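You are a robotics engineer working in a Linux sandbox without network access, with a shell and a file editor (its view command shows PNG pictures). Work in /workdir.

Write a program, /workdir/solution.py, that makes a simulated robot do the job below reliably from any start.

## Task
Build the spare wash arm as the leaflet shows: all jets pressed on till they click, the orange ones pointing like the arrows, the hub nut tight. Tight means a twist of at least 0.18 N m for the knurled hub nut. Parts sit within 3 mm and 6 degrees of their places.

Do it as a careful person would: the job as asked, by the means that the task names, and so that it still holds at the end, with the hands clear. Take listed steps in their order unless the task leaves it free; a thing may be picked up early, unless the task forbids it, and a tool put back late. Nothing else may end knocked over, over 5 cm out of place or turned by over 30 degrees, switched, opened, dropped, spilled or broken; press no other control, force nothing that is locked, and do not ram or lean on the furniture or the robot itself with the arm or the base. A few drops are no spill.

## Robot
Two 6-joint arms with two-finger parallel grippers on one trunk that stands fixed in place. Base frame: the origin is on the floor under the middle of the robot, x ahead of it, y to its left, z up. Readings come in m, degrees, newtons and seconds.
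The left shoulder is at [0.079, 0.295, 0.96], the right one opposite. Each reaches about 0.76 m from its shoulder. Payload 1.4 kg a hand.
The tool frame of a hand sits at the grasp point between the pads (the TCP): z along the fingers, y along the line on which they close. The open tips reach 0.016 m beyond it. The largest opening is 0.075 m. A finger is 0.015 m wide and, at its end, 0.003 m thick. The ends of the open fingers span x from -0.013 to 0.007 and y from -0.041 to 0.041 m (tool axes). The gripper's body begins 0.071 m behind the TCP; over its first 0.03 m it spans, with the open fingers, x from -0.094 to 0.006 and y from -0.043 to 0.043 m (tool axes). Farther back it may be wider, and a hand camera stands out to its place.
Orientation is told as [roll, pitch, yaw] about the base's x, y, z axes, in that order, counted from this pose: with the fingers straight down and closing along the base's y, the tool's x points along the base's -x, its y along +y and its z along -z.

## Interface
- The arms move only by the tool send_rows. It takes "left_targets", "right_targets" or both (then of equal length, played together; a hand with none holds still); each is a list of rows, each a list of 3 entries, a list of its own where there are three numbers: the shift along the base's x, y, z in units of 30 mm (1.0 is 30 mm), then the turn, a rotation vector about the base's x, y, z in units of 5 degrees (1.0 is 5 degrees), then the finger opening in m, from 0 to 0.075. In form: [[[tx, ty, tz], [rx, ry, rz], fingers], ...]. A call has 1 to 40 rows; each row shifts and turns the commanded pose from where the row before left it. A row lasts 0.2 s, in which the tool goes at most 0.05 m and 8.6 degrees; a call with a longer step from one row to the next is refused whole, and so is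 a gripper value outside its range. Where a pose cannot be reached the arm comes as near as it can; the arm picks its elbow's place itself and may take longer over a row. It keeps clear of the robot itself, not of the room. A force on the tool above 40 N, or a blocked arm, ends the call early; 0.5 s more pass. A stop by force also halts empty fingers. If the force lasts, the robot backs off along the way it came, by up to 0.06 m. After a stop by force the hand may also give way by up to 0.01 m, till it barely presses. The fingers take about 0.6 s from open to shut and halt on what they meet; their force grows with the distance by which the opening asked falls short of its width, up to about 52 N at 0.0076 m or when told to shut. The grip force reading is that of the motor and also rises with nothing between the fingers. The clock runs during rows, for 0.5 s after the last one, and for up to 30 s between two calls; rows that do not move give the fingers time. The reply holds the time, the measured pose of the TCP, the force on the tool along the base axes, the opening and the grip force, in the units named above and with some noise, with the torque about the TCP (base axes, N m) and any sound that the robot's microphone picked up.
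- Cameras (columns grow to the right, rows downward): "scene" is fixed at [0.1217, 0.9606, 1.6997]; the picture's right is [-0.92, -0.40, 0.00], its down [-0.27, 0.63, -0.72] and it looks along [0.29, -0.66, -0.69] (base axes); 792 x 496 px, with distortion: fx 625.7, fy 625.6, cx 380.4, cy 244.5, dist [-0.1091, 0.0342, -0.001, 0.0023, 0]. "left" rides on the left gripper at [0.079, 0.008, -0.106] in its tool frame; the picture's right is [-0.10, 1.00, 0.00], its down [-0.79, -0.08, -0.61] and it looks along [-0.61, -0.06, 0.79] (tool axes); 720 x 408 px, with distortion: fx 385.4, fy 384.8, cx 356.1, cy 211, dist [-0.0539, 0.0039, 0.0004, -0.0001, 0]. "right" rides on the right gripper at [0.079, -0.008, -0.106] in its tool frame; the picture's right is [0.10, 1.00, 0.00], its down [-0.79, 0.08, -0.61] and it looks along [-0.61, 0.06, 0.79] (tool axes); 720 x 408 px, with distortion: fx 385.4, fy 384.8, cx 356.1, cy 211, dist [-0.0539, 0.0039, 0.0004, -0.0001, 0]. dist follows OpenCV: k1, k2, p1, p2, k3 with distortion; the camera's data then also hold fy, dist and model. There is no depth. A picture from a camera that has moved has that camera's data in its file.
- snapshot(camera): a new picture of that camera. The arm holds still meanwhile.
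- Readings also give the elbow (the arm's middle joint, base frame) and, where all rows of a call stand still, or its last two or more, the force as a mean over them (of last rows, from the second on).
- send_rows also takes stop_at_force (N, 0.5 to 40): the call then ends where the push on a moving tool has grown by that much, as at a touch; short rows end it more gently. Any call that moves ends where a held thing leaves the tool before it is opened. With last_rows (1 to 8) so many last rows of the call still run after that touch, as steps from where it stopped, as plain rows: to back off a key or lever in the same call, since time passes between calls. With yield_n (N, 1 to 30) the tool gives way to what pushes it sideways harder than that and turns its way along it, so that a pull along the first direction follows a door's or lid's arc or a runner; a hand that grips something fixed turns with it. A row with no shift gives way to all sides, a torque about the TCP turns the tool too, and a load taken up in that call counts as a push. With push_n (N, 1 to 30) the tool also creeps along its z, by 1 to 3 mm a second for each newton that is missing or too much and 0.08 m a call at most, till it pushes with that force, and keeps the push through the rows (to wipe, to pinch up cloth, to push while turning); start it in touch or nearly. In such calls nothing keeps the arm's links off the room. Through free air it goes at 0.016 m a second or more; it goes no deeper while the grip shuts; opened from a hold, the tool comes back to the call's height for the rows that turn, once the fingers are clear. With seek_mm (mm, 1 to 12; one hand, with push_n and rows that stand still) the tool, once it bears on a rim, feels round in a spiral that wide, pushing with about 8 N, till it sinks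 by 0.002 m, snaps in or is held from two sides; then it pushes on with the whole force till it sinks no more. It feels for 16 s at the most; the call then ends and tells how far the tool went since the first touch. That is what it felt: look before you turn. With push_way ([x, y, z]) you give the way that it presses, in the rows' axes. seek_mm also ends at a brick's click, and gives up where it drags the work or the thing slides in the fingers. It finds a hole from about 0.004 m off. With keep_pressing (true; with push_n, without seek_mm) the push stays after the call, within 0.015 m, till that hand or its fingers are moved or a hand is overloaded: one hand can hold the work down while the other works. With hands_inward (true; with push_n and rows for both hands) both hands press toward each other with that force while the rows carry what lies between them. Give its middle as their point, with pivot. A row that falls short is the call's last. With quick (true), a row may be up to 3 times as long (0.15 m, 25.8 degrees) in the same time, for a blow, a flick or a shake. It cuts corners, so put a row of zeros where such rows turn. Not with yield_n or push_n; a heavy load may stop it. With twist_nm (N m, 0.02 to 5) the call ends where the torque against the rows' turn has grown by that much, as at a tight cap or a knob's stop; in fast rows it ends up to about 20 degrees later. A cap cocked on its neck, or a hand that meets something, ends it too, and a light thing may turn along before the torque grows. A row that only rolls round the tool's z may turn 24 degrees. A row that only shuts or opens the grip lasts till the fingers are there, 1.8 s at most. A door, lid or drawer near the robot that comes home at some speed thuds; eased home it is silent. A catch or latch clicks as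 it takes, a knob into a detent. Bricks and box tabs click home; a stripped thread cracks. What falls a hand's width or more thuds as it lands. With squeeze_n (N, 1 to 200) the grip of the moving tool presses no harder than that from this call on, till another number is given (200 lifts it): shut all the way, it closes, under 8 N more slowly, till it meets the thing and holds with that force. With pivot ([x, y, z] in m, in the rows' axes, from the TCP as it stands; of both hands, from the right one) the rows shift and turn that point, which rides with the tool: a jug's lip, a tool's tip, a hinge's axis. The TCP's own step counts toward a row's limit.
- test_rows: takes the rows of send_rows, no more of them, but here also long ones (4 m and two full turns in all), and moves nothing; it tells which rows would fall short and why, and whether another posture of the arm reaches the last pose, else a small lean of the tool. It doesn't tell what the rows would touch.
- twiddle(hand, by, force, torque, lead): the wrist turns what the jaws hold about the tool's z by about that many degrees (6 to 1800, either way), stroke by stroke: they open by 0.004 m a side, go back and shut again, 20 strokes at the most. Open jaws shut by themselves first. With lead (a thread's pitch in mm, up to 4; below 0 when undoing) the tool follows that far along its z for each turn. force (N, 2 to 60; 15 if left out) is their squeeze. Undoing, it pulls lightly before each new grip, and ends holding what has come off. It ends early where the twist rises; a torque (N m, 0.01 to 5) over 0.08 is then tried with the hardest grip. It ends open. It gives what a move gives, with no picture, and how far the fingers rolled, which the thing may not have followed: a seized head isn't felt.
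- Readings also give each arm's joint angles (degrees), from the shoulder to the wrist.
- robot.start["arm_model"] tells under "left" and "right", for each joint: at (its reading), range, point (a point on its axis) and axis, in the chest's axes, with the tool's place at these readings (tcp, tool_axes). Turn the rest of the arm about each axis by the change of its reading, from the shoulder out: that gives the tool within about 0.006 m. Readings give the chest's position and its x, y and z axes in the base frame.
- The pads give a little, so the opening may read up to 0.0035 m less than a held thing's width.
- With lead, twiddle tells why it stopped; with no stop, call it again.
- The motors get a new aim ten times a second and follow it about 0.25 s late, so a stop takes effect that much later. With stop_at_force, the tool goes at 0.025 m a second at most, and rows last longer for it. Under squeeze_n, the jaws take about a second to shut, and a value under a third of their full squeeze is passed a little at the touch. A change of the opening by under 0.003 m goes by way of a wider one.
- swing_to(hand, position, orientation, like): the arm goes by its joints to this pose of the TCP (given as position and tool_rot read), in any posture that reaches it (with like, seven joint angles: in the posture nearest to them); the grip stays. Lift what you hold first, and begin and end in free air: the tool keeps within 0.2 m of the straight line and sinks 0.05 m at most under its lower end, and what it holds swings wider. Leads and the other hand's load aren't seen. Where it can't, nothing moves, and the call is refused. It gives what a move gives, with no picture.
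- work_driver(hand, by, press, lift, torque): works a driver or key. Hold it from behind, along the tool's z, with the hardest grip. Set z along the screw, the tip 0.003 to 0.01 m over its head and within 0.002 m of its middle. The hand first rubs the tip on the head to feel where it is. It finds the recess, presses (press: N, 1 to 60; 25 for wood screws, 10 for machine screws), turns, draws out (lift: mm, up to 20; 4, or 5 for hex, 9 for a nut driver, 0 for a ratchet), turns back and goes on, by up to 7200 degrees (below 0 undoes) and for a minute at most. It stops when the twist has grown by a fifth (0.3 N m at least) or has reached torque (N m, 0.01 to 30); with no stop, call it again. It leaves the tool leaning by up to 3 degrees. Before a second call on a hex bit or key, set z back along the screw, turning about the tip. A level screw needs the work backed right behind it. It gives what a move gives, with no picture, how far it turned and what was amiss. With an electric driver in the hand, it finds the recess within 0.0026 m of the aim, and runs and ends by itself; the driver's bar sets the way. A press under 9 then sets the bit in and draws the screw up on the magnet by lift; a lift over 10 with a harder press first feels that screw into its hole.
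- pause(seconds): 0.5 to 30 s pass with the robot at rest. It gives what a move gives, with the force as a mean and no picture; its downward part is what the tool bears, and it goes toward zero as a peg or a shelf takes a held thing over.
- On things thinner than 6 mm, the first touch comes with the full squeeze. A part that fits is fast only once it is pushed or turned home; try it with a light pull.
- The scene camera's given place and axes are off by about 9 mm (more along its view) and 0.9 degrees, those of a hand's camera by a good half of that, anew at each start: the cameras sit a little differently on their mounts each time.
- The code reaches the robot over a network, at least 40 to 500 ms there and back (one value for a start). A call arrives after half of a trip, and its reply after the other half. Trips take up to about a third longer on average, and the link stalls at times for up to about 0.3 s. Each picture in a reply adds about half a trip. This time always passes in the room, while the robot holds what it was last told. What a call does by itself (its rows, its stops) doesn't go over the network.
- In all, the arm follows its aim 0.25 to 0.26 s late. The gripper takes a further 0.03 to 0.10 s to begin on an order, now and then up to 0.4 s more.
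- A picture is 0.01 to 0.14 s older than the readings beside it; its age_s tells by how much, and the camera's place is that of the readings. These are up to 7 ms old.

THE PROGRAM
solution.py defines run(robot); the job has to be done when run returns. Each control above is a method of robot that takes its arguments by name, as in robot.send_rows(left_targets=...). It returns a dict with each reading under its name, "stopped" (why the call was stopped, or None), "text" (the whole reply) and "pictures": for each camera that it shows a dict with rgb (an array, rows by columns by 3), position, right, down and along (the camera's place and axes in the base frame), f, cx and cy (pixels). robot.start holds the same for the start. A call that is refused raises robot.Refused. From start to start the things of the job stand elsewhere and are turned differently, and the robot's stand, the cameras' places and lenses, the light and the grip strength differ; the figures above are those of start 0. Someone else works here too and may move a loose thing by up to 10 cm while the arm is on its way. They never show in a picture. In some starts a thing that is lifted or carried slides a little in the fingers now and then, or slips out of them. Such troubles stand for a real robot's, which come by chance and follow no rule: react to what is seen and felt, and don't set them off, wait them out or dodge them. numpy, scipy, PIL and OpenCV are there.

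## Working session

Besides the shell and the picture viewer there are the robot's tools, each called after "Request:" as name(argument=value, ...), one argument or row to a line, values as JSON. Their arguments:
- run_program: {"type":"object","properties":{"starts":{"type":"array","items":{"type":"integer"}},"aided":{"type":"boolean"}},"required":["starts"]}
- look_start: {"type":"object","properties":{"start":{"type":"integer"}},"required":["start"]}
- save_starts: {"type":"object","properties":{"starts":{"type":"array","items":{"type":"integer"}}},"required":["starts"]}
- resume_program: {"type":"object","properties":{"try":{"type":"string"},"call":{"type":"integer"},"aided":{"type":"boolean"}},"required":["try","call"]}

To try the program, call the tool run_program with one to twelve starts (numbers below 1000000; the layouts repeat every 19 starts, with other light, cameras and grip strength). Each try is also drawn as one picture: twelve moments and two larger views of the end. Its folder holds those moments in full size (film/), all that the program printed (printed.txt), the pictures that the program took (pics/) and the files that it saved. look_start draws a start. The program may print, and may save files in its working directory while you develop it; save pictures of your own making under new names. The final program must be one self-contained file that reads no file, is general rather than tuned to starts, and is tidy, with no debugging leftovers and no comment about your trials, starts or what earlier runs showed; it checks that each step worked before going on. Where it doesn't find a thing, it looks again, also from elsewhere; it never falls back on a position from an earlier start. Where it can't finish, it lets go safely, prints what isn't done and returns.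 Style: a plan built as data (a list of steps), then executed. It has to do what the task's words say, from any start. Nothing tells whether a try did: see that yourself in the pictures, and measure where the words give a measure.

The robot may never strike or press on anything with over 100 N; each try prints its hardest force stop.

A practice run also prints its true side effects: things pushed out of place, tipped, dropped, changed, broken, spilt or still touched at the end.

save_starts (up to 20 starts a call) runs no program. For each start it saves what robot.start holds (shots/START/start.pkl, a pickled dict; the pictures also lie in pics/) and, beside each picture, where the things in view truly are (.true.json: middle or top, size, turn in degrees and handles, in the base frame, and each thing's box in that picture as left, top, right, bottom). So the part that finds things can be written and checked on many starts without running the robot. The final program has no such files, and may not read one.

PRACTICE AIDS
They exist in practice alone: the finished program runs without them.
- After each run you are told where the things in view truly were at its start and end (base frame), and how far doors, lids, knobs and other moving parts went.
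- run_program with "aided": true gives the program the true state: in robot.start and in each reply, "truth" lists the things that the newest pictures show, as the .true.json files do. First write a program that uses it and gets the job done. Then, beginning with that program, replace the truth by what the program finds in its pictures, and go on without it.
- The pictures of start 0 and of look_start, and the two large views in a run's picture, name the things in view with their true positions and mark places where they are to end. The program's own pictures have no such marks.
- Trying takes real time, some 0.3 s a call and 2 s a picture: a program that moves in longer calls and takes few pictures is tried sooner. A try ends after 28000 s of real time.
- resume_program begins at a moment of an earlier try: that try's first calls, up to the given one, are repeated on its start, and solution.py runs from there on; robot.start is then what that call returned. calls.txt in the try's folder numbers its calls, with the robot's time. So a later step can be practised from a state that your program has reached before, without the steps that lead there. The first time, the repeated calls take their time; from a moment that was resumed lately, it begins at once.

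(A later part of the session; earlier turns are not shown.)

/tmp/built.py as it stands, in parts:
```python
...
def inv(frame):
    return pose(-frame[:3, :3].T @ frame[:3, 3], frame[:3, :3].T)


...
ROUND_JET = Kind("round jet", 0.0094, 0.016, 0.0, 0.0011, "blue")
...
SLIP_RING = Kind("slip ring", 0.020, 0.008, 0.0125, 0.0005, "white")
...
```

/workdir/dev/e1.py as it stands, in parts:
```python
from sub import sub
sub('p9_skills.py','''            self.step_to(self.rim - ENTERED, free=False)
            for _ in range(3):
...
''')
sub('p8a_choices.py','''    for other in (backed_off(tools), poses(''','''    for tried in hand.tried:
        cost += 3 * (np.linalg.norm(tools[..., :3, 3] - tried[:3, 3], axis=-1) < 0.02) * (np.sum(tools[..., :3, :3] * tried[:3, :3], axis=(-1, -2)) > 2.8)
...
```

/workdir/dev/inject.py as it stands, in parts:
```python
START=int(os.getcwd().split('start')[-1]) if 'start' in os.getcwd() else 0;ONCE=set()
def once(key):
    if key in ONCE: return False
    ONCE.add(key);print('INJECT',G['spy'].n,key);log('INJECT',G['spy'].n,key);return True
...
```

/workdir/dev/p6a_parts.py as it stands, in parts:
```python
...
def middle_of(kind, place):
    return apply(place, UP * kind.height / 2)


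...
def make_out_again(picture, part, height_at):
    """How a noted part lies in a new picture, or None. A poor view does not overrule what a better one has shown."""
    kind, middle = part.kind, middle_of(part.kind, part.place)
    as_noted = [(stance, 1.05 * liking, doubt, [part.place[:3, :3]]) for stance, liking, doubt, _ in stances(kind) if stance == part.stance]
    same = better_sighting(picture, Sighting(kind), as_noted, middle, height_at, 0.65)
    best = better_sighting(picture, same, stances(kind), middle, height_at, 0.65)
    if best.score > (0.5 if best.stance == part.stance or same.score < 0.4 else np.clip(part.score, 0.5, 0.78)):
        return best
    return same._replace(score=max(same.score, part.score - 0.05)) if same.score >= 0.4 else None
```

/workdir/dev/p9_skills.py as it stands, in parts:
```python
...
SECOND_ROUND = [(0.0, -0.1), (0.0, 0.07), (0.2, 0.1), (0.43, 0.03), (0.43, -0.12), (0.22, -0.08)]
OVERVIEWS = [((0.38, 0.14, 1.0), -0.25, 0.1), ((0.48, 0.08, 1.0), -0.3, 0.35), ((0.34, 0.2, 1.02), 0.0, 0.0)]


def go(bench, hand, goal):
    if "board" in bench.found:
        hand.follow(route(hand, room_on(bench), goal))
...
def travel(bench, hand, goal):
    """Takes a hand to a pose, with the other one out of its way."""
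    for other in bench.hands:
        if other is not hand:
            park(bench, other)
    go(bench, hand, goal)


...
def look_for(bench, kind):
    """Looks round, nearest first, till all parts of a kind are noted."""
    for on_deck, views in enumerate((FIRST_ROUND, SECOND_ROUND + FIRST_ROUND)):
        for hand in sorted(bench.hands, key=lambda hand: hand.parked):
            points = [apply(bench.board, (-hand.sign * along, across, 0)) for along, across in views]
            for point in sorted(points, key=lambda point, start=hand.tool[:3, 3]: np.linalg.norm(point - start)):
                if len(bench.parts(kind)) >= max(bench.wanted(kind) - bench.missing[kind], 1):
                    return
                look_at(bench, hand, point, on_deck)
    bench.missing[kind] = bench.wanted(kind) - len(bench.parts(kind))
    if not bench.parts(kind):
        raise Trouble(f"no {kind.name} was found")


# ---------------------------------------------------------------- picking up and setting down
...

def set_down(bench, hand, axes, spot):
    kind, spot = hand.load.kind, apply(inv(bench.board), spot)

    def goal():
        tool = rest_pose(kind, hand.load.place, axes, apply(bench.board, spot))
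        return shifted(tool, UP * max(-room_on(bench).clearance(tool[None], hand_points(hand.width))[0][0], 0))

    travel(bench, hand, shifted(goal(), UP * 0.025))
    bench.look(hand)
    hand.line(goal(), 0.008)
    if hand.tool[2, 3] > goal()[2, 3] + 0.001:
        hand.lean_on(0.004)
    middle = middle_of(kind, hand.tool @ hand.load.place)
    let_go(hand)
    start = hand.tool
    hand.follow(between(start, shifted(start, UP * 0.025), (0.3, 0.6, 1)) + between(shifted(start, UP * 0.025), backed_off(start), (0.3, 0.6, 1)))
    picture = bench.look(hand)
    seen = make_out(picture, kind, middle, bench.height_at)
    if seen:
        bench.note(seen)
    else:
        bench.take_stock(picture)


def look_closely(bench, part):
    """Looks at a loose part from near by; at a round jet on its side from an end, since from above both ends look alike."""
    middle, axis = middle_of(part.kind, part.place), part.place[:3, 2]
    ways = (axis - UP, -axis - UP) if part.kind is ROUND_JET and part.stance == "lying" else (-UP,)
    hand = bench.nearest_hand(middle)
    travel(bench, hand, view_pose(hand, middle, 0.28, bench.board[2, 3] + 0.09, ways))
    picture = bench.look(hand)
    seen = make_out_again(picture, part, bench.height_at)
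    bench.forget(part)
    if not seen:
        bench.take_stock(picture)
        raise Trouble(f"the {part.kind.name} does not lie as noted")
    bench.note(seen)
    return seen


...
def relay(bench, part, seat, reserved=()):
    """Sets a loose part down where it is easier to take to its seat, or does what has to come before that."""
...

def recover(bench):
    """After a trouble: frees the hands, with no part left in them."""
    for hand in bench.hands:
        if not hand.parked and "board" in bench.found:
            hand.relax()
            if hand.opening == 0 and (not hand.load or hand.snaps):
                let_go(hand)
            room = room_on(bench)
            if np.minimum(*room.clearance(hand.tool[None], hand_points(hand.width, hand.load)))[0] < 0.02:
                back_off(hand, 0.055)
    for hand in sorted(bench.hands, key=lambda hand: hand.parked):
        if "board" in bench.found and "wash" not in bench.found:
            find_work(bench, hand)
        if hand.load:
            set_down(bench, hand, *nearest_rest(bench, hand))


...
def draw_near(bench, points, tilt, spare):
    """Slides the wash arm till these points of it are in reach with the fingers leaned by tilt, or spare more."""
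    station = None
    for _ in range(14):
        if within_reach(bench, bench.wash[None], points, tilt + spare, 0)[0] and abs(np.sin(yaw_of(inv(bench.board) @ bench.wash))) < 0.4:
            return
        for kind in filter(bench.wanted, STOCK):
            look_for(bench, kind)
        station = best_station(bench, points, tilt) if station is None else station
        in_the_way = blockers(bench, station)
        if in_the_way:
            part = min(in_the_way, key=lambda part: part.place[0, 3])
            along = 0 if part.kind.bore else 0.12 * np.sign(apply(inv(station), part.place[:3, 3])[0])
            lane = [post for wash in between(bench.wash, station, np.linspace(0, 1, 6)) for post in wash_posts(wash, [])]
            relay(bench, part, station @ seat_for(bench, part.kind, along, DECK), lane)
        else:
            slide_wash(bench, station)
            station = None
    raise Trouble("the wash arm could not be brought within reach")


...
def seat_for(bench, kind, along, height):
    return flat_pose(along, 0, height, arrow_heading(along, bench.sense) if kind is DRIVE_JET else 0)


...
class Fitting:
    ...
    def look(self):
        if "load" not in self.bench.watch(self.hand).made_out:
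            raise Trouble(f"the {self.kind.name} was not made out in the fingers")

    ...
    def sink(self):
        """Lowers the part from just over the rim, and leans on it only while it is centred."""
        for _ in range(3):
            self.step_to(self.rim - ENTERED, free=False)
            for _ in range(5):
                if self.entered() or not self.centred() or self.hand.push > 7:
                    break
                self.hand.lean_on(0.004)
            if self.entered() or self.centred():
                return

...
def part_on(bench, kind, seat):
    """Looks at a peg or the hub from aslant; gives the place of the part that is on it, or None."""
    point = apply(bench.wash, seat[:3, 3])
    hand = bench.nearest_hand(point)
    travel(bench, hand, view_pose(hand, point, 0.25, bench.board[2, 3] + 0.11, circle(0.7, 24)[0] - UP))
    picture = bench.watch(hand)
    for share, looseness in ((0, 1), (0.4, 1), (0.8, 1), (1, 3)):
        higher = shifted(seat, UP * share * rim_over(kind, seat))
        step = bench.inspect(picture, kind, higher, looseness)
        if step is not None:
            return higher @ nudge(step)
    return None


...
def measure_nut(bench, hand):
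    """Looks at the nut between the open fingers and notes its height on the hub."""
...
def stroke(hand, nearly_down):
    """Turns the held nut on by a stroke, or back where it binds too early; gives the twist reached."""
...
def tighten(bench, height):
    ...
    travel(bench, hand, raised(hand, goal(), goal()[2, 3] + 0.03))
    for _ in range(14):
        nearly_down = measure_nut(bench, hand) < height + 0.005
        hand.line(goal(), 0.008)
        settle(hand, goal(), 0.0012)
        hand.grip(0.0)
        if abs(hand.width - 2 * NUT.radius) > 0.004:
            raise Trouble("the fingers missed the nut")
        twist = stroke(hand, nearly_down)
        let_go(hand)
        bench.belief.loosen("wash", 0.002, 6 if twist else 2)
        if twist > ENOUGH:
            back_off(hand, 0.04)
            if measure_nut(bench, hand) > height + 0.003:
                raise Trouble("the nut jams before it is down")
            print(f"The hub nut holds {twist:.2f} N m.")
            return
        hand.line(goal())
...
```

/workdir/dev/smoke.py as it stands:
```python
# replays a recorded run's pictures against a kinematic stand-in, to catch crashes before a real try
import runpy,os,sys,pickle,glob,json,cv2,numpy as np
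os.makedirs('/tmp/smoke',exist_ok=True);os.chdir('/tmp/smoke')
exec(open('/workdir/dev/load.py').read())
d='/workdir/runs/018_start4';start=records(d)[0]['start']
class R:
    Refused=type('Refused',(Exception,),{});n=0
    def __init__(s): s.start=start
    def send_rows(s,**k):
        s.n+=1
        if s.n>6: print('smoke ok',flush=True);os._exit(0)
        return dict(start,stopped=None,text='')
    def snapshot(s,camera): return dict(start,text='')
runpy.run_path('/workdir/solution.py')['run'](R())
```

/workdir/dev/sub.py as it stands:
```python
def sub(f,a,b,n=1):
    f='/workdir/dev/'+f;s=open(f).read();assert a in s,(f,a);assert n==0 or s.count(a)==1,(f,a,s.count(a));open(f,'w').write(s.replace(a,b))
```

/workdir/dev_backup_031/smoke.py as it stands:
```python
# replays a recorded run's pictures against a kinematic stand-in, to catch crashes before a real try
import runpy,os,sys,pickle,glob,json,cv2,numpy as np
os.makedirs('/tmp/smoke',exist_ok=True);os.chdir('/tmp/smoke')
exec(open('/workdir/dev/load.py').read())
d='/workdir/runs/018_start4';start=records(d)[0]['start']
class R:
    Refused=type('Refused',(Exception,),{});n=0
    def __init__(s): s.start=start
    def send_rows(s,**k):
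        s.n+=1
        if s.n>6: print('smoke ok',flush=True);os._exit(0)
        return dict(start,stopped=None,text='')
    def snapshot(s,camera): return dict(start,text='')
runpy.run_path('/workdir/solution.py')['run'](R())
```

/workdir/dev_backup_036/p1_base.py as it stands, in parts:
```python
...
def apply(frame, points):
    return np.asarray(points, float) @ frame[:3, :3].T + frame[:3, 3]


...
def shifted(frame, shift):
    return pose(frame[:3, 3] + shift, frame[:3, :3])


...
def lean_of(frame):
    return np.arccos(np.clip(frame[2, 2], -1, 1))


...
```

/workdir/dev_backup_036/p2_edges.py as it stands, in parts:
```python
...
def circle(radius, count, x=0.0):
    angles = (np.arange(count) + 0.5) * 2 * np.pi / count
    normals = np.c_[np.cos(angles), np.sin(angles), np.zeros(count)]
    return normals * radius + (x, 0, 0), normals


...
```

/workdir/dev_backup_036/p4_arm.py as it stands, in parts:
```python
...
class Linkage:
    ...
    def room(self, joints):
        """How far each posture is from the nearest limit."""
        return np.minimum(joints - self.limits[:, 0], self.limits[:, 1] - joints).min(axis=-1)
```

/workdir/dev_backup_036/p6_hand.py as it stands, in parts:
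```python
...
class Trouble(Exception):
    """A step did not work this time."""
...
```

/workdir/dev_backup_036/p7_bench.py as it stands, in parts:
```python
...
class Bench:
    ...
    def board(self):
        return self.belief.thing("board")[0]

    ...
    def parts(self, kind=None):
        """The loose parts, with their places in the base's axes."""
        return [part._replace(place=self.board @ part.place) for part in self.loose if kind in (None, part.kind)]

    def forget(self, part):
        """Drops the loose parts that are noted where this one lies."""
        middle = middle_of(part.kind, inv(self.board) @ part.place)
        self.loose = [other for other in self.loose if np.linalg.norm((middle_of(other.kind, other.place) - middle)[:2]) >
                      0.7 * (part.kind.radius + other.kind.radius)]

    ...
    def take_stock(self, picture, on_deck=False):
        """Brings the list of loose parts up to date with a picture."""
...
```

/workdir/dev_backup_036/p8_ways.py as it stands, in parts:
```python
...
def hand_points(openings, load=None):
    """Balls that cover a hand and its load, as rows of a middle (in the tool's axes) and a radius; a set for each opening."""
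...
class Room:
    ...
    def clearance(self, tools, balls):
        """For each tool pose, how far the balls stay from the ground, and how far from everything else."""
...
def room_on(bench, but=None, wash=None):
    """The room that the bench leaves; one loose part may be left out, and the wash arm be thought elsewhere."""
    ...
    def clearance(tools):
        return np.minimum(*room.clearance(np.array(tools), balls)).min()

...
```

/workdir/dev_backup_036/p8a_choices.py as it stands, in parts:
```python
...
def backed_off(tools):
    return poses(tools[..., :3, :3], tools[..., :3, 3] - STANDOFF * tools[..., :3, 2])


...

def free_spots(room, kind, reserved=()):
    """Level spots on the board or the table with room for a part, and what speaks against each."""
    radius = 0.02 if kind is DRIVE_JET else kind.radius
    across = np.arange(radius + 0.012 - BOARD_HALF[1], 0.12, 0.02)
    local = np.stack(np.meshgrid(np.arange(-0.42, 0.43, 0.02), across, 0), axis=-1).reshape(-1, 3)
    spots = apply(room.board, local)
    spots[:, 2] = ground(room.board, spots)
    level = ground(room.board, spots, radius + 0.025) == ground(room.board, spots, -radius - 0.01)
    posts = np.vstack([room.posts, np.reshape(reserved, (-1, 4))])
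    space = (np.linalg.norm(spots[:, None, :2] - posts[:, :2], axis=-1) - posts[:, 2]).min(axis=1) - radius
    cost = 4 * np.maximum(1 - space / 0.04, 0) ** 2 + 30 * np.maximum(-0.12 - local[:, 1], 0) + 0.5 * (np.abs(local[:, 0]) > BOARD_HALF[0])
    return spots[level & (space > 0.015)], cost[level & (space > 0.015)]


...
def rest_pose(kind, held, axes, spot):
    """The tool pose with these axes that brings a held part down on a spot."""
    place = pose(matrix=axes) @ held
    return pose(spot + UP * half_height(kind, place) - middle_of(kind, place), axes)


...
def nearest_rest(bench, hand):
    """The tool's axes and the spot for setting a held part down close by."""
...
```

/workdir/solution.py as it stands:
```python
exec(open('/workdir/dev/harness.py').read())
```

```bash
cd /workdir/dev; python - <<'E'
from sub import sub
sub('p6a_parts.py','''    if best.score > (0.5 if best.stance == part.stance or same.score < 0.4 else np.clip(part.score, 0.5, 0.78)):
        return best
    return same._replace(score=max(same.score, part.score - 0.05)) if same.score >= 0.4 else None
''','''    if same.score < 0.4:
        return best if best.score > 0.5 else None
    needed = 0.5 if best.stance == part.stance else min(part.score, 0.62 if part.stance == "flat" else 0.78)
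    return best if best.score > needed else same._replace(score=max(same.score, part.score - 0.05))
''')
sub('p9_skills.py','''def set_down(bench, hand, axes, spot):
    kind, spot = hand.load.kind, apply(inv(bench.board), spot)

    def goal():
        tool = rest_pose(kind, hand.load.place, axes, apply(bench.board, spot))
        return shifted(tool, UP * max(-room_on(bench).clearance(tool[None], hand_points(hand.width))[0][0], 0))

    travel(bench, hand, shifted(goal(), UP * 0.025))
''','''def approach_rest(bench, hand, axes, spot):
    """Carries a part toward a spot, or another one if that is no longer free; gives the axes, and the spot in the board's axes."""
    for _ in range(3):
        kind, held, _ = hand.load
        local = apply(inv(bench.board), spot)
        travel(bench, hand, backed_off(rest_pose(kind, held, axes, spot)))
        bench.take_stock(bench.look(hand))
        if space_round(kind, apply(bench.board, local[None]), room_on(bench).posts)[0] > 0.01:
            return axes, local
        axes, spot = nearest_rest(bench, hand)
    raise Trouble("no free spot was found")


def set_down(bench, hand, axes, spot):
    kind = hand.load.kind
    axes, spot = approach_rest(bench, hand, axes, spot)

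    def goal():
        tool = rest_pose(kind, hand.load.place, axes, apply(bench.board, spot))
        return shifted(tool, UP * max(-room_on(bench).clearance(tool[None], hand_points(hand.width))[0][0], 0))

    travel(bench, hand, shifted(goal(), UP * 0.025))
''')
sub('p9_skills.py','''    for _ in range(3):
        kind, held, _ = hand.load
        local = apply(inv(bench.board), spot)
        travel(bench, hand, backed_off(rest_pose(kind, held, axes, spot)))
''','''    kind = hand.load.kind
    for _ in range(3):
        local = apply(inv(bench.board), spot)
        travel(bench, hand, backed_off(rest_pose(kind, hand.load.place, axes, spot)))
''')
sub('p8a_choices.py','''def free_spots(room, kind, reserved=()):
    """Level spots on the board or the table with room for a part, and what speaks against each."""
    radius = 0.02 if kind is DRIVE_JET else kind.radius
''','''def footprint(kind):
    return 0.02 if kind is DRIVE_JET else kind.radius


def space_round(kind, spots, posts):
    """How far a part would be from the nearest post, at each spot."""
    return (np.linalg.norm(spots[:, None, :2] - posts[:, :2], axis=-1) - posts[:, 2]).min(axis=1) - footprint(kind)


def free_spots(room, kind, reserved=()):
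    """Level spots on the board or the table with room for a part, and what speaks against each."""
    radius = footprint(kind)
''')
sub('p8a_choices.py','''    posts = np.vstack([room.posts, np.reshape(reserved, (-1, 4))])
    space = (np.linalg.norm(spots[:, None, :2] - posts[:, :2], axis=-1) - posts[:, 2]).min(axis=1) - radius
''','''    space = space_round(kind, spots, np.vstack([room.posts, np.reshape(reserved, (-1, 4))]))
''')
sub('p9_skills.py','''    """Looks at a loose part from near by; at a round jet on its side from an end, since from above both ends look alike."""
    middle, axis = middle_of(part.kind, part.place), part.place[:3, 2]
    ways = (axis - UP, -axis - UP) if part.kind is ROUND_JET and part.stance == "lying" else (-UP,)
''','''    """Looks at a loose part from near by. From above, a jet's lean hardly shows and a round one's ends look alike."""
    middle, axis = middle_of(part.kind, part.place), part.place[:3, 2]
    if part.kind is ROUND_JET and part.stance == "lying":
        ways = axis - UP, -axis - UP
    elif (part.stance == "leaning" and not part.kind.bore) or bench.retries % 3 == 2:
        ways = ASLANT
    else:
        ways = (-UP,)
''')
sub('p9_skills.py','''bench.board[2, 3] + 0.11, circle(0.7, 24)[0] - UP))''','''bench.board[2, 3] + 0.11, ASLANT))''')
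sub('p9_skills.py','''0.0, 0.0)]


def go(''','''0.0, 0.0)]
ASLANT = circle(0.7, 24)[0] - UP


def go(''')
sub('p9_skills.py','''    if not bench.parts(kind):
        raise Trouble(f"no {kind.name} was found")
''','''    if not bench.parts(kind):
        uncover(bench)
        raise Trouble(f"no {kind.name} was found")
''')
sub('p9_skills.py','''def recover(bench):''','''def uncover(bench):
    """Moves a leaning ring away, since it may lie on another part."""
    rings = [part for part in bench.parts() if part.kind.bore and part.stance == "leaning"]
    if rings:
        ring = max(rings, key=lambda part: lean_of(part.place))
        relay(bench, ring, bench.wash @ seat_for(bench, ring.kind, 0, DECK))


def recover(bench):''')
sub('p9_skills.py','''    for _ in range(14):
        nearly_down = measure_nut(bench, hand) < height + 0.005
''','''    heights = []
    for _ in range(14):
        heights.append(measure_nut(bench, hand))
        if len(heights) > 5 and heights[-1] > heights[-6] - 0.001:
            break
''')
sub('p9_skills.py','twist = stroke(hand, nearly_down)\n        let_go','twist = stroke(hand, heights[-1] < height + 0.005)\n        let_go')
E
for d in /workdir/runs/03[347]_*; do sed -n '/^tighten/,$p' $d/log.txt | grep inspect | sed 's/.*\] \([0-9.]*\) \[.*/\1/' | tr '\n' ' '; echo; done | head -30; grep -v "^      \|look_at" /workdir/runs/035_start236/log.txt | sed -n '/put on the hub seal/,$p' | head -12 | cut -c1-200; ls /workdir/runs/035_start236
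```

```text
52.2 52.7 51.5 50.1 48.6 47.0 45.6 44.3 
52.1 52.6 51.2 49.7 48.1 47.0 45.3 44.2 
52.5 52.6 50.7 49.5 48.4 47.0 45.4 44.2 
52.2 52.3 50.8 49.8 48.1 46.6 45.4 44.0 
52.8 51.8 51.1 49.5 48.3 46.6 45.8 44.1 
52.0 53.0 51.8 50.1 48.6 47.3 45.7 44.4 
52.7 52.1 50.7 49.5 47.7 46.2 44.8 43.3 
52.2 52.7 51.6 50.4 48.8 47.7 45.9 44.4 
52.0 52.3 50.9 49.6 48.1 46.7 45.2 44.0 
52.5 52.3 51.3 49.8 48.4 47.1 45.5 44.2 
52.5 52.9 51.4 49.7 48.3 47.4 45.6 44.4 
53.3 52.5 51.2 49.5 48.2 46.7 45.4 43.8 
52.4 52.2 51.2 49.7 48.5 47.1 45.5 44.2 
52.6 52.7 51.4 49.9 48.3 46.9 45.7 44.3 
52.2 52.7 51.5 49.9 48.5 47.2 45.9 44.7 
52.1 52.6 51.1 49.8 48.4 46.9 45.5 43.8 
52.7 52.2 51.4 49.7 48.4 46.9 45.8 44.1 
52.7 52.1 50.7 49.5 48.0 46.5 45.2 43.9 
52.3 52.3 51.2 49.7 48.3 47.0 45.6 43.9 
52.3 52.3 50.9 49.4 48.2 46.5 45.3 43.9 
52.5 52.3 51.1 49.6 48.2 47.0 45.5 44.3 
52.9 52.5 51.3 49.7 48.1 46.7 45.5 44.3 
52.0 52.4 51.1 49.6 48.1 46.7 45.5 44.3 

53.2 52.8 50.9 49.7 48.0 46.7 45.7 44.2 
put on the hub seal [602 calls 1042s cpu 166]
  pick 602 left hub seal flat 0.83 [438.23   9.52 751.66] h0 cost 1.8 y-10 t5 -> y-21 t5 False
    width 0.0359
INJECT 610 ('drop', 8)
  TROUBLE 613 the hub seal slipped out of the fingers
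    inspect 618 hub seal None 36.0 ['[-10.0 -14.0 53] y-64 T58']
    inspect 618 hub seal None 45.6 ['[-10.0 -14.0 53] y-64 T58']
    inspect 618 hub seal None 55.2 ['[-10.0 -14.0 53] y-64 T58']
    inspect 618 hub seal None 60.0 ['[-10.0 -14.0 53] y-64 T58']
  TROUBLE 676 no hub seal was found
    inspect 679 hub seal None 36.0 ['[-10.0 -14.0 53] y-64 T58']
    inspect 679 hub seal None 45.6 ['[-10.0 -14.0 53] y-64 T58']
calls.txt
film.png
joints.pkl
log.txt
o0135_trouble.jpg
o0224_trouble.jpg
o0276_trouble.jpg
o0356_trouble.jpg
o0447_trouble.jpg
o0547_trouble.jpg
o0557_trouble.jpg
o0613_trouble.jpg
o0676_trouble.jpg
o0737_trouble.jpg
o0798_trouble.jpg
o0859_trouble.jpg
o0920_trouble.jpg
o0981_trouble.jpg
o1042_trouble.jpg
printed.txt
solution.py
states.pkl
```

```bash
cd /workdir/dev; cat >> inject.py <<'E'
if START in(252,271):
    _carry=carry_over;_approach=approach_rest
    def carry_over(b,part,move):
        if part.kind is SLIP_RING and once('spot taken'):
            jet=min(b.parts(ROUND_JET),key=lambda q:np.linalg.norm(q.place[:3,3]-(0.416,0.302,0.75)));b.forget(jet)
            move=move._replace(spot=np.r_[jet.place[:2,3]+(0.0,-0.019),move.spot[2]]);G['blind']=START==271
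        _carry(b,part,move)
    def approach_rest(b,h,axes,spot):
        return (axes,apply(inv(b.board),spot)) if G.pop('blind',0) else _approach(b,h,axes,spot)
E
python smoke.py | tail -1; python build.py
```

```text
smoke ok
unused []
undefined ['trouble']
2289 lines; longest 154
```

Request:
run_program(
  starts=[304,235,252,271,240,241,242,243,244,245],
  aided=true,
)

```text
start 304: the program ran to its end; ended at 1197 s after 559 calls; force stops 0; side effects: none; picture: runs/038_start304/film.png
truly, at the start (base frame, m): drive jet middle [0.38, 0.006, 0.756], turned -131.0 degrees; slip ring middle [0.548, 0.338, 0.75], turned 109.0 degrees; bearing collar middle [0.537, 0.422, 0.746], turned 105.0 degrees; hub seal middle [0.46, 0.04, 0.752], turned -99.0 degrees; round jet middle [0.494, 0.22, 0.756], turned 46.0 degrees; round jet middle [0.382, 0.287, 0.756], turned 94.0 degrees; round jet middle [0.498, -0.049, 0.756], turned 63.0 degrees; round jet middle [0.362, -0.101, 0.756], turned 6.0 degrees; drive jet middle [0.344, 0.061, 0.754], turned 113.0 degrees; knurled hub nut middle [0.37, 0.134, 0.756], turned -5.0 degrees; green work board middle [0.53, 0.05, 0.744], turned -90.0 degrees; spare wash arm middle [0.565, 0.05, 0.778], turned -90.0 degrees
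truly, at the end (base frame, m): drive jet middle [0.452, -0.068, 0.772], turned -90.0 degrees; slip ring middle [0.457, 0.107, 0.768], turned -15.0 degrees; bearing collar middle [0.457, 0.107, 0.778], turned 39.0 degrees; hub seal middle [0.457, 0.107, 0.788], turned -86.0 degrees; round jet middle [0.457, 0.172, 0.772], turned 35.0 degrees; round jet middle [0.457, 0.225, 0.772], turned 86.0 degrees; round jet middle [0.457, 0.042, 0.772], turned 61.0 degrees; round jet middle [0.457, -0.011, 0.772], turned 3.0 degrees; drive jet middle [0.463, 0.282, 0.772], turned 89.0 degrees; knurled hub nut middle [0.457, 0.107, 0.8], turned -21.0 degrees; spare wash arm middle [0.457, 0.107, 0.778], turned -90.0 degrees
345 the slip ring does not lie as noted
416 the hub seal sits badly in the fingers
The hub nut holds 0.51 N m.
end 559 calls 128 pics 1676 s real 56 cpu; votes 21771

start 235: the program ran to its end; ended at 1279 s after 712 calls; force stops 0; side effects: none; picture: runs/038_start235/film.png
truly, at the start (base frame, m): drive jet middle [0.534, -0.03, 0.756], turned -98.0 degrees; slip ring middle [0.413, 0.001, 0.752], turned 116.0 degrees; bearing collar middle [0.419, -0.123, 0.754], turned -74.0 degrees; hub seal middle [0.397, -0.28, 0.751], turned -79.0 degrees; round jet middle [0.499, 0.149, 0.756], turned 95.0 degrees; round jet middle [0.547, 0.23, 0.748], turned -131.0 degrees; round jet middle [0.493, -0.459, 0.748], turned -18.0 degrees; round jet middle [0.504, -0.132, 0.756], turned -148.0 degrees; drive jet middle [0.453, -0.361, 0.756], turned -47.0 degrees; knurled hub nut middle [0.538, -0.205, 0.756], turned -164.0 degrees; green work board middle [0.58, -0.1, 0.744], turned -90.0 degrees; spare wash arm middle [0.615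, -0.1, 0.778], turned -90.0 degrees
truly, at the end (base frame, m): drive jet middle [0.497, 0.03, 0.772], turned 90.0 degrees; slip ring middle [0.494, -0.145, 0.768], turned 98.0 degrees; bearing collar middle [0.494, -0.145, 0.778], turned 90.0 degrees; hub seal middle [0.494, -0.145, 0.788], turned 17.0 degrees; round jet middle [0.493, -0.08, 0.772], turned 76.0 degrees; round jet middle [0.493, -0.027, 0.772], turned -150.0 degrees; round jet middle [0.495, -0.263, 0.772], turned 12.0 degrees; round jet middle [0.495, -0.21, 0.772], turned -147.0 degrees; drive jet middle [0.491, -0.319, 0.772], turned -92.0 degrees; knurled hub nut middle [0.494, -0.145, 0.8], turned 99.0 degrees; spare wash arm middle [0.494, -0.145, 0.778], turned -89.0 degrees
INJECT 109 ('drop', 1)
112 the round jet slipped out of the fingers
INJECT 208 ('drop', 4)
211 the drive jet slipped out of the fingers
247 the drive jet does not lie as noted
253 the drive jet does not lie as noted
INJECT 339 ('drop', 5)
342 the drive jet slipped out of the fingers
INJECT 403 ('drop', 6)
406 the slip ring slipped out of the fingers
INJECT 418 ('drop', 7)
421 the bearing collar slipped out of the fingers
INJECT 514 ('drop', 8)
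517 the hub seal slipped out of the fingers
550 the hub seal was not made out in the fingers
INJECT 598 ('drop', 9)
601 the hub nut slipped out of the fingers
612 the hub nut does not lie as noted
The hub nut holds 0.48 N m.
end 712 calls 182 pics 1682 s real 80 cpu; votes 32666

start 252: the program ran to its end; ended at 1080 s after 503 calls; force stops 0; side effects: none; picture: runs/038_start252/film.png
truly, at the start (base frame, m): drive jet middle [0.417, 0.015, 0.756], turned 35.0 degrees; slip ring middle [0.545, 0.222, 0.752], turned -13.0 degrees; bearing collar middle [0.526, 0.111, 0.754], turned -156.0 degrees; hub seal middle [0.628, -0.204, 0.752], turned -75.0 degrees; round jet middle [0.416, 0.302, 0.756], turned -108.0 degrees; round jet middle [0.493, 0.205, 0.756], turned -34.0 degrees; round jet middle [0.425, 0.12, 0.756], turned -161.0 degrees; round jet middle [0.421, -0.211, 0.756], turned 9.0 degrees; drive jet middle [0.537, -0.133, 0.756], turned 23.0 degrees; knurled hub nut middle [0.413, -0.068, 0.756], turned -55.0 degrees
truly, at the end (base frame, m): drive jet middle [0.489, 0.294, 0.772], turned 89.0 degrees; slip ring middle [0.485, 0.119, 0.768], turned -65.0 degrees; bearing collar middle [0.484, 0.12, 0.778], turned -147.0 degrees; hub seal middle [0.484, 0.12, 0.788], turned -38.0 degrees; round jet middle [0.484, 0.238, 0.772], turned -87.0 degrees; round jet middle [0.484, 0.185, 0.772], turned -33.0 degrees; round jet middle [0.485, 0.055, 0.772], turned -161.0 degrees; round jet middle [0.485, 0.002, 0.772], turned 30.0 degrees; drive jet middle [0.48, -0.056, 0.772], turned -89.0 degrees; knurled hub nut middle [0.485, 0.12, 0.8], turned -77.0 degrees; spare wash arm middle [0.485, 0.12, 0.778], turned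 -90.0 degrees
INJECT 43 spot taken
263 the bearing collar does not lie as noted
The hub nut holds 0.44 N m.
end 503 calls 119 pics 1486 s real 52 cpu; votes 20986

start 271: the program ran to its end; ended at 1495 s after 677 calls; force stops 0; side effects: none; picture: runs/038_start271/film.png
truly, at the start (base frame, m): drive jet middle [0.417, 0.015, 0.756], turned 35.0 degrees; slip ring middle [0.545, 0.222, 0.752], turned -13.0 degrees; bearing collar middle [0.526, 0.111, 0.754], turned -156.0 degrees; hub seal middle [0.628, -0.204, 0.752], turned -75.0 degrees; round jet middle [0.416, 0.302, 0.756], turned -108.0 degrees; round jet middle [0.493, 0.205, 0.756], turned -34.0 degrees; round jet middle [0.425, 0.12, 0.756], turned -161.0 degrees; round jet middle [0.421, -0.211, 0.756], turned 9.0 degrees; drive jet middle [0.537, -0.133, 0.756], turned 23.0 degrees; knurled hub nut middle [0.413, -0.068, 0.756], turned -55.0 degrees; green work board middle [0.58, 0.05, 0.744], turned -90.0 degrees; spare wash arm middle [0.615, 0.05, 0.778], turned -90.0 degrees
truly, at the end (base frame, m): drive jet middle [0.487, 0.296, 0.772], turned 90.0 degrees; slip ring middle [0.481, 0.121, 0.768], turned 33.0 degrees; bearing collar middle [0.481, 0.121, 0.778], turned -150.0 degrees; hub seal middle [0.481, 0.121, 0.788], turned -50.0 degrees; round jet middle [0.482, 0.003, 0.772], turned -138.0 degrees; round jet middle [0.481, 0.239, 0.772], turned 10.0 degrees; round jet middle [0.481, 0.186, 0.772], turned -143.0 degrees; round jet middle [0.482, 0.056, 0.772], turned 37.0 degrees; drive jet middle [0.476, -0.054, 0.772], turned -89.0 degrees; knurled hub nut middle [0.482, 0.121, 0.8], turned -29.0 degrees; spare wash arm middle [0.482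, 0.121, 0.778], turned -90.0 degrees
INJECT 46 spot taken
335 no round jet was found
The hub nut holds 0.44 N m.
end 677 calls 190 pics 2019 s real 91 cpu; votes 37021

start 240: the program ran to its end; ended at 1001 s after 450 calls; force stops 0; side effects: none; picture: runs/038_start240/film.png
truly, at the start (base frame, m): drive jet middle [0.469, 0.274, 0.756], turned -180.0 degrees; slip ring middle [0.488, 0.094, 0.752], turned -81.0 degrees; bearing collar middle [0.361, -0.226, 0.754], turned -178.0 degrees; hub seal middle [0.43, -0.335, 0.744], turned -78.0 degrees; round jet middle [0.359, -0.028, 0.756], turned -89.0 degrees; round jet middle [0.432, 0.255, 0.756], turned -4.0 degrees; round jet middle [0.528, -0.265, 0.756], turned -101.0 degrees; round jet middle [0.469, -0.099, 0.756], turned 162.0 degrees; drive jet middle [0.552, -0.309, 0.748], turned 96.0 degrees; knurled hub nut middle [0.489, -0.017, 0.756], turned 93.0 degrees; green work board middle [0.53, 0.0, 0.744], turned -90.0 degrees; spare wash arm middle [0.565, 0.0, 0.778], turned -90.0 degrees
truly, at the end (base frame, m): drive jet middle [0.487, 0.231, 0.772], turned 84.0 degrees; slip ring middle [0.464, 0.058, 0.768], turned -108.0 degrees; bearing collar middle [0.464, 0.058, 0.778], turned -166.0 degrees; hub seal middle [0.464, 0.058, 0.788], turned -45.0 degrees; round jet middle [0.47, 0.123, 0.772], turned -64.0 degrees; round jet middle [0.476, 0.175, 0.772], turned -20.0 degrees; round jet middle [0.453, -0.06, 0.772], turned -95.0 degrees; round jet middle [0.458, -0.007, 0.772], turned 146.0 degrees; drive jet middle [0.442, -0.116, 0.772], turned -94.0 degrees; knurled hub nut middle [0.464, 0.058, 0.8], turned 86.0 degrees; spare wash arm middle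 [0.464, 0.058, 0.778], turned -96.0 degrees
The hub nut holds 0.47 N m.
end 450 calls 99 pics 1361 s real 40 cpu; votes 16464

start 241: the program ran to its end; ended at 814 s after 464 calls; force stops 0; side effects: none; picture: runs/038_start241/film.png
truly, at the start (base frame, m): drive jet middle [0.505, 0.28, 0.756], turned -65.0 degrees; slip ring middle [0.331, 0.123, 0.752], turned -5.0 degrees; bearing collar middle [0.411, 0.135, 0.754], turned -9.0 degrees; hub seal middle [0.305, -0.027, 0.752], turned 81.0 degrees; round jet middle [0.381, 0.37, 0.748], turned 65.0 degrees; round jet middle [0.324, 0.071, 0.756], turned -19.0 degrees; round jet middle [0.528, -0.242, 0.748], turned -59.0 degrees; round jet middle [0.431, -0.05, 0.756], turned 112.0 degrees; drive jet middle [0.388, 0.015, 0.756], turned 137.0 degrees; knurled hub nut middle [0.307, -0.229, 0.754], turned -14.0 degrees; green work board middle [0.48, 0.05, 0.744], turned -90.0 degrees; spare wash arm middle [0.515, 0.05, 0.778], turned -90.0 degrees
truly, at the end (base frame, m): drive jet middle [0.491, 0.293, 0.772], turned 89.0 degrees; slip ring middle [0.486, 0.118, 0.768], turned 3.0 degrees; bearing collar middle [0.486, 0.118, 0.778], turned -20.0 degrees; hub seal middle [0.486, 0.117, 0.788], turned 87.0 degrees; round jet middle [0.486, 0.236, 0.772], turned 42.0 degrees; round jet middle [0.486, 0.183, 0.772], turned 33.0 degrees; round jet middle [0.487, 0.0, 0.772], turned -128.0 degrees; round jet middle [0.486, 0.053, 0.772], turned 123.0 degrees; drive jet middle [0.482, -0.058, 0.772], turned -89.0 degrees; knurled hub nut middle [0.486, 0.118, 0.8], turned 53.0 degrees; spare wash arm middle [0.486, 0.118, 0.778], turned -90.0 degrees; green work board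 middle [0.48, 0.05, 0.744], turned -90.0 degrees
The hub nut holds 0.51 N m.
end 464 calls 106 pics 1268 s real 48 cpu; votes 21125

start 242: the program ran to its end; ended at 919 s after 480 calls; force stops 0; side effects: none; picture: runs/038_start242/film.png
truly, at the start (base frame, m): drive jet middle [0.437, 0.244, 0.756], turned 56.0 degrees; slip ring middle [0.526, 0.185, 0.752], turned -14.0 degrees; bearing collar middle [0.509, 0.385, 0.746], turned 1.0 degrees; hub seal middle [0.421, 0.02, 0.752], turned 71.0 degrees; round jet middle [0.439, 0.167, 0.756], turned 1.0 degrees; round jet middle [0.416, 0.349, 0.749], turned -1.0 degrees; round jet middle [0.635, -0.2, 0.756], turned -161.0 degrees; round jet middle [0.591, -0.209, 0.756], turned -147.0 degrees; drive jet middle [0.51, -0.163, 0.756], turned 81.0 degrees; knurled hub nut middle [0.556, -0.287, 0.748], turned -78.0 degrees; green work board middle [0.58, 0.05, 0.744], turned -90.0 degrees; spare wash arm middle [0.615, 0.05, 0.778], turned -90.0 degrees
truly, at the end (base frame, m): drive jet middle [0.446, 0.131, 0.772], turned 88.0 degrees; slip ring middle [0.441, -0.044, 0.768], turned -47.0 degrees; bearing collar middle [0.441, -0.043, 0.778], turned -52.0 degrees; hub seal middle [0.441, -0.044, 0.788], turned 36.0 degrees; round jet middle [0.441, 0.021, 0.772], turned -3.0 degrees; round jet middle [0.441, 0.074, 0.772], turned -37.0 degrees; round jet middle [0.441, -0.109, 0.772], turned -143.0 degrees; round jet middle [0.441, -0.162, 0.772], turned -147.0 degrees; drive jet middle [0.435, -0.219, 0.772], turned -90.0 degrees; knurled hub nut middle [0.441, -0.044, 0.8], turned -63.0 degrees; spare wash arm middle [0.441, -0.044, 0.778], turned -90.0 degrees
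59 the round jet does not lie as noted
The hub nut holds 0.49 N m.
end 480 calls 113 pics 1306 s real 51 cpu; votes 18619

start 243: the program ran to its end; ended at 738 s after 406 calls; force stops 0; side effects: none; picture: runs/038_start243/film.png
truly, at the start (base frame, m): drive jet middle [0.501, 0.241, 0.756], turned 151.0 degrees; slip ring middle [0.334, 0.037, 0.752], turned -163.0 degrees; bearing collar middle [0.421, -0.102, 0.754], turned -49.0 degrees; hub seal middle [0.34, -0.052, 0.752], turned -114.0 degrees; round jet middle [0.434, -0.015, 0.756], turned 166.0 degrees; round jet middle [0.302, 0.265, 0.756], turned 33.0 degrees; round jet middle [0.388, -0.262, 0.756], turned 119.0 degrees; round jet middle [0.433, -0.303, 0.749], turned 178.0 degrees; drive jet middle [0.479, -0.358, 0.748], turned 167.0 degrees; knurled hub nut middle [0.319, -0.124, 0.756], turned 104.0 degrees; green work board middle [0.48, 0.0, 0.744], turned -90.0 degrees; spare wash arm middle [0.515, 0.0, 0.778], turned -90.0 degrees
truly, at the end (base frame, m): drive jet middle [0.486, 0.28, 0.772], turned 89.0 degrees; slip ring middle [0.479, 0.105, 0.768], turned -145.0 degrees; bearing collar middle [0.479, 0.105, 0.778], turned -71.0 degrees; hub seal middle [0.479, 0.105, 0.788], turned -77.0 degrees; round jet middle [0.479, 0.17, 0.772], turned -166.0 degrees; round jet middle [0.48, 0.223, 0.772], turned 55.0 degrees; round jet middle [0.478, 0.04, 0.772], turned 108.0 degrees; round jet middle [0.477, -0.013, 0.772], turned -73.0 degrees; drive jet middle [0.471, -0.07, 0.772], turned -90.0 degrees; knurled hub nut middle [0.479, 0.105, 0.8], turned 124.0 degrees; spare wash arm middle [0.479, 0.105, 0.778], turned -91.0 degrees
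85 the round jet does not lie as noted
The hub nut holds 0.43 N m.
end 406 calls 91 pics 1162 s real 42 cpu; votes 15697

start 244: the program ran to its end; ended at 4096 s after 2422 calls; force stops 0; side effects: none; picture: runs/038_start244/film.png
truly, at the start (base frame, m): drive jet middle [0.636, 0.241, 0.756], turned -133.0 degrees; slip ring middle [0.541, 0.352, 0.744], turned 159.0 degrees; bearing collar middle [0.473, 0.069, 0.754], turned -9.0 degrees; hub seal middle [0.511, 0.184, 0.752], turned 127.0 degrees; round jet middle [0.476, 0.132, 0.756], turned 84.0 degrees; round jet middle [0.589, 0.298, 0.748], turned -60.0 degrees; round jet middle [0.555, 0.057, 0.756], turned -148.0 degrees; round jet middle [0.457, 0.005, 0.756], turned -52.0 degrees; drive jet middle [0.466, -0.194, 0.756], turned 86.0 degrees; knurled hub nut middle [0.589, -0.286, 0.754], turned 165.0 degrees; green work board middle [0.63, 0.0, 0.744], turned -90.0 degrees
truly, at the end (base frame, m): drive jet middle [0.595, 0.167, 0.772], turned 90.0 degrees; slip ring middle [0.541, 0.352, 0.744], turned 159.0 degrees; bearing collar middle [0.509, 0.418, 0.746], turned 41.0 degrees; hub seal middle [0.618, 0.239, 0.752], turned 165.0 degrees; round jet middle [0.591, 0.057, 0.772], turned 84.0 degrees; round jet middle [0.59, 0.11, 0.772], turned -77.0 degrees; round jet middle [0.591, -0.073, 0.772], turned -168.0 degrees; round jet middle [0.591, -0.126, 0.772], turned -73.0 degrees; drive jet middle [0.586, -0.183, 0.772], turned -89.0 degrees; knurled hub nut middle [0.589, -0.287, 0.754], turned 165.0 degrees
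59 the round jet does not lie as noted
529 the wash arm could not be brought within reach
798 the wash arm could not be brought within reach
1067 the wash arm could not be brought within reach
1339 the wash arm could not be brought within reach
1609 the wash arm could not be brought within reach
1878 the wash arm could not be brought within reach
2150 the wash arm could not be brought within reach
2420 the wash arm could not be brought within reach
NOT DONE bring the hub within reach
end 2422 calls 740 pics 4107 s real 222 cpu; votes 235802

start 245: the program ran to its end; ended at 884 s after 479 calls; force stops 0; side effects: none; picture: runs/038_start245/film.png
truly, at the start (base frame, m): drive jet middle [0.408, 0.35, 0.756], turned -178.0 degrees; slip ring middle [0.551, 0.428, 0.744], turned 114.0 degrees; bearing collar middle [0.408, 0.065, 0.754], turned -16.0 degrees; hub seal middle [0.447, 0.179, 0.752], turned 155.0 degrees; round jet middle [0.451, 0.349, 0.756], turned 110.0 degrees; round jet middle [0.553, -0.007, 0.756], turned -172.0 degrees; round jet middle [0.413, 0.125, 0.756], turned 133.0 degrees; round jet middle [0.446, -0.172, 0.756], turned -39.0 degrees; drive jet middle [0.571, -0.139, 0.756], turned -163.0 degrees; knurled hub nut middle [0.489, -0.057, 0.756], turned 31.0 degrees; green work board middle [0.58, 0.1, 0.744], turned -90.0 degrees; spare wash arm middle [0.615, 0.1, 0.778], turned -90.0 degrees
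truly, at the end (base frame, m): drive jet middle [0.478, 0.316, 0.772], turned 90.0 degrees; slip ring middle [0.477, 0.141, 0.768], turned 84.0 degrees; bearing collar middle [0.477, 0.142, 0.778], turned -19.0 degrees; hub seal middle [0.477, 0.142, 0.788], turned 170.0 degrees; round jet middle [0.474, 0.259, 0.772], turned 92.0 degrees; round jet middle [0.478, 0.076, 0.772], turned -150.0 degrees; round jet middle [0.475, 0.206, 0.772], turned 133.0 degrees; round jet middle [0.479, 0.023, 0.772], turned -25.0 degrees; drive jet middle [0.475, -0.034, 0.772], turned -89.0 degrees; knurled hub nut middle [0.477, 0.141, 0.8], turned 62.0 degrees; spare wash arm middle [0.477, 0.141, 0.778], turned -89.0 degrees
86 the round jet does not lie as noted
The hub nut holds 0.45 N m.
end 479 calls 112 pics 1274 s real 47 cpu; votes 25818
```

```bash
cd /workdir; grep -v "^      \|look_at\|width" runs/038_start244/log.txt | sed -n '/bring the hub/,$p' | head -24 | cut -c1-200; echo; grep "pick\|slide" runs/038_start244/log.txt | head -14 | cut -c1-200
```

```text
bring the hub within reach [267 calls 491s cpu 27]
  pick 267 left bearing collar flat 0.83 [463.53  78.43 750.81] h1 cost 2.4 y-29 t-0 -> y20 t-0 [493.52 428.61 743.02]
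    ends 287 hub seal flat 0.74 [500.05 193.11 750.82] h1 -> hub seal flat 0.81 [500.23 193.26 750.74] h1
  pick 287 left hub seal flat 0.81 [500.23 193.26 750.74] h1 cost 2.6 y-9 t20 -> y-0 t20 [608.86 250.75 750.82]
    ends 306 hub seal flat 0.79 [609.61 250.2  750.26] h0 -> hub seal flat 0.72 [609.36 250.46 750.69] h0
  pick 306 left hub seal flat 0.72 [609.36 250.46 750.69] h0 cost 2.4 y0 t20 -> y-0 t20 [608.81 250.73 750.74]
    ends 325 hub seal flat 0.79 [608.16 249.77 750.15] h0 -> hub seal flat 0.76 [607.62 249.94 750.53] h0
  pick 325 left hub seal flat 0.76 [607.62 249.94 750.53] h0 cost 2.3 y-0 t20 -> y-0 t20 [608.85 250.72 750.64]
    ends 345 hub seal flat 0.78 [607.34 250.34 750.15] h0 -> hub seal flat 0.77 [607.27 250.57 750.4 ] h0
  pick 345 left hub seal flat 0.77 [607.27 250.57 750.4 ] h0 cost 2.3 y0 t20 -> y-0 t20 [608.89 250.72 750.54]
    ends 364 hub seal flat 0.78 [606.47 251.   749.98] h0 -> hub seal flat 0.78 [606.29 251.23 750.34] h0
  pick 364 left hub seal flat 0.78 [606.29 251.23 750.34] h0 cost 2.3 y-0 t20 -> y-0 t20 [608.86 250.77 750.5 ]
    ends 383 hub seal flat 0.80 [606.68 250.16 750.03] h0 -> hub seal flat 0.79 [606.44 250.2  750.2 ] h0
  pick 383 left hub seal flat 0.79 [606.44 250.2  750.2 ] h0 cost 2.3 y0 t20 -> y-0 t20 [608.88 250.78 750.36]
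  pick 400 left hub seal flat 0.81 [608.19 250.27 749.73] h0 cost 2.6 y-10 t20 -> y-0 t20 [608.91 250.76 750.3 ]
  pick 417 left hub seal flat 0.80 [608.15 250.6  749.7 ] h0 cost 2.6 y-10 t20 -> y-0 t20 [608.93 250.74 750.22]
    ends 436 hub seal flat 0.80 [608.8  250.79 749.67] h0 -> hub seal flat 0.77 [608.48 250.91 750.05] h0
  pick 436 left hub seal flat 0.77 [608.48 250.91 750.05] h0 cost 2.3 y0 t20 -> y-0 t20 [608.94 250.75 750.15]
    ends 455 hub seal flat 0.77 [607.47 249.98 749.61] h0 -> hub seal flat 0.75 [607.34 250.18 749.85] h0
  pick 455 left hub seal flat 0.75 [607.34 250.18 749.85] h0 cost 2.3 y-0 t20 -> y-0 t20 [608.99 250.73 750.03]
    ends 474 hub seal flat 0.77 [607.53 250.4  749.51] h0 -> hub seal flat 0.77 [607.12 250.53 749.79] h0
  pick 474 left hub seal flat 0.77 [607.12 250.53 749.79] h0 cost 2.3 y-0 t20 -> y-0 t20 [608.98 250.75 749.98]
    ends 493 hub seal flat 0.80 [607.81 249.65 749.53] h0 -> hub seal flat 0.76 [607.7  249.67 749.8 ] h0
  pick 493 left hub seal flat 0.76 [607.7  249.67 749.8 ] h0 cost 2.3 y-0 t20 -> y-0 t20 [609.   250.73 749.94]

  pick 26 left round jet flat 0.97 [544.88  65.9  751.75] h1 cost 2.9 y-29 t20 -> y-30 t20 [502.3   27.66 751.92]
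  slide 44 [656.18  11.31 753.7 ] -> [571.44  -1.07 751.92]
  pick 55 left round jet flat 0.92 [574.32 306.92 744.84] h1 cost 1.3 y-29 t20 -> y-18 t20 False
  pick 62 left round jet flat 0.96 [621.38 327.71 745.52] h-0 cost 1.7 y-0 t25 -> y-19 t25 False
  pick 94 left round jet flat 0.97 [463.74 138.9  754.25] h-0 cost 1.7 y-20 t25 -> y-19 t25 False
  pick 131 right round jet flat 0.95 [501.86  25.65 752.73] h-0 cost 2.4 y40 t25 -> y21 t25 False
  pick 157 right round jet flat 0.90 [446.84  12.84 752.  ] h1 cost 1.7 y41 t25 -> y21 t25 False
  pick 182 left drive jet flat 0.93 [627.2  247.35 751.41] h138 cost 5.3 y-32 t25 -> y-90 t25 [549.46 248.46 751.68]
  pick 201 left drive jet flat 0.96 [548.92 249.36 751.7 ] h79 cost 1.9 y79 t20 -> y1 t20 False
  pick 225 right drive jet flat 0.96 [ 455.32 -186.35  751.43] h-3 cost 3.0 y7 t-0 -> y-80 t-0 [ 517.75 -231.85  751.54]
  pick 242 right drive jet flat 0.94 [ 515.49 -230.6   751.08] h-90 cost 1.8 y90 t20 -> y1 t20 False
  pick 267 left bearing collar flat 0.83 [463.53  78.43 750.81] h1 cost 2.4 y-29 t-0 -> y20 t-0 [493.52 428.61 743.02]
  pick 287 left hub seal flat 0.81 [500.23 193.26 750.74] h1 cost 2.6 y-9 t20 -> y-0 t20 [608.86 250.75 750.82]
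  pick 306 left hub seal flat 0.72 [609.36 250.46 750.69] h0 cost 2.4 y0 t20 -> y-0 t20 [608.81 250.73 750.74]
```

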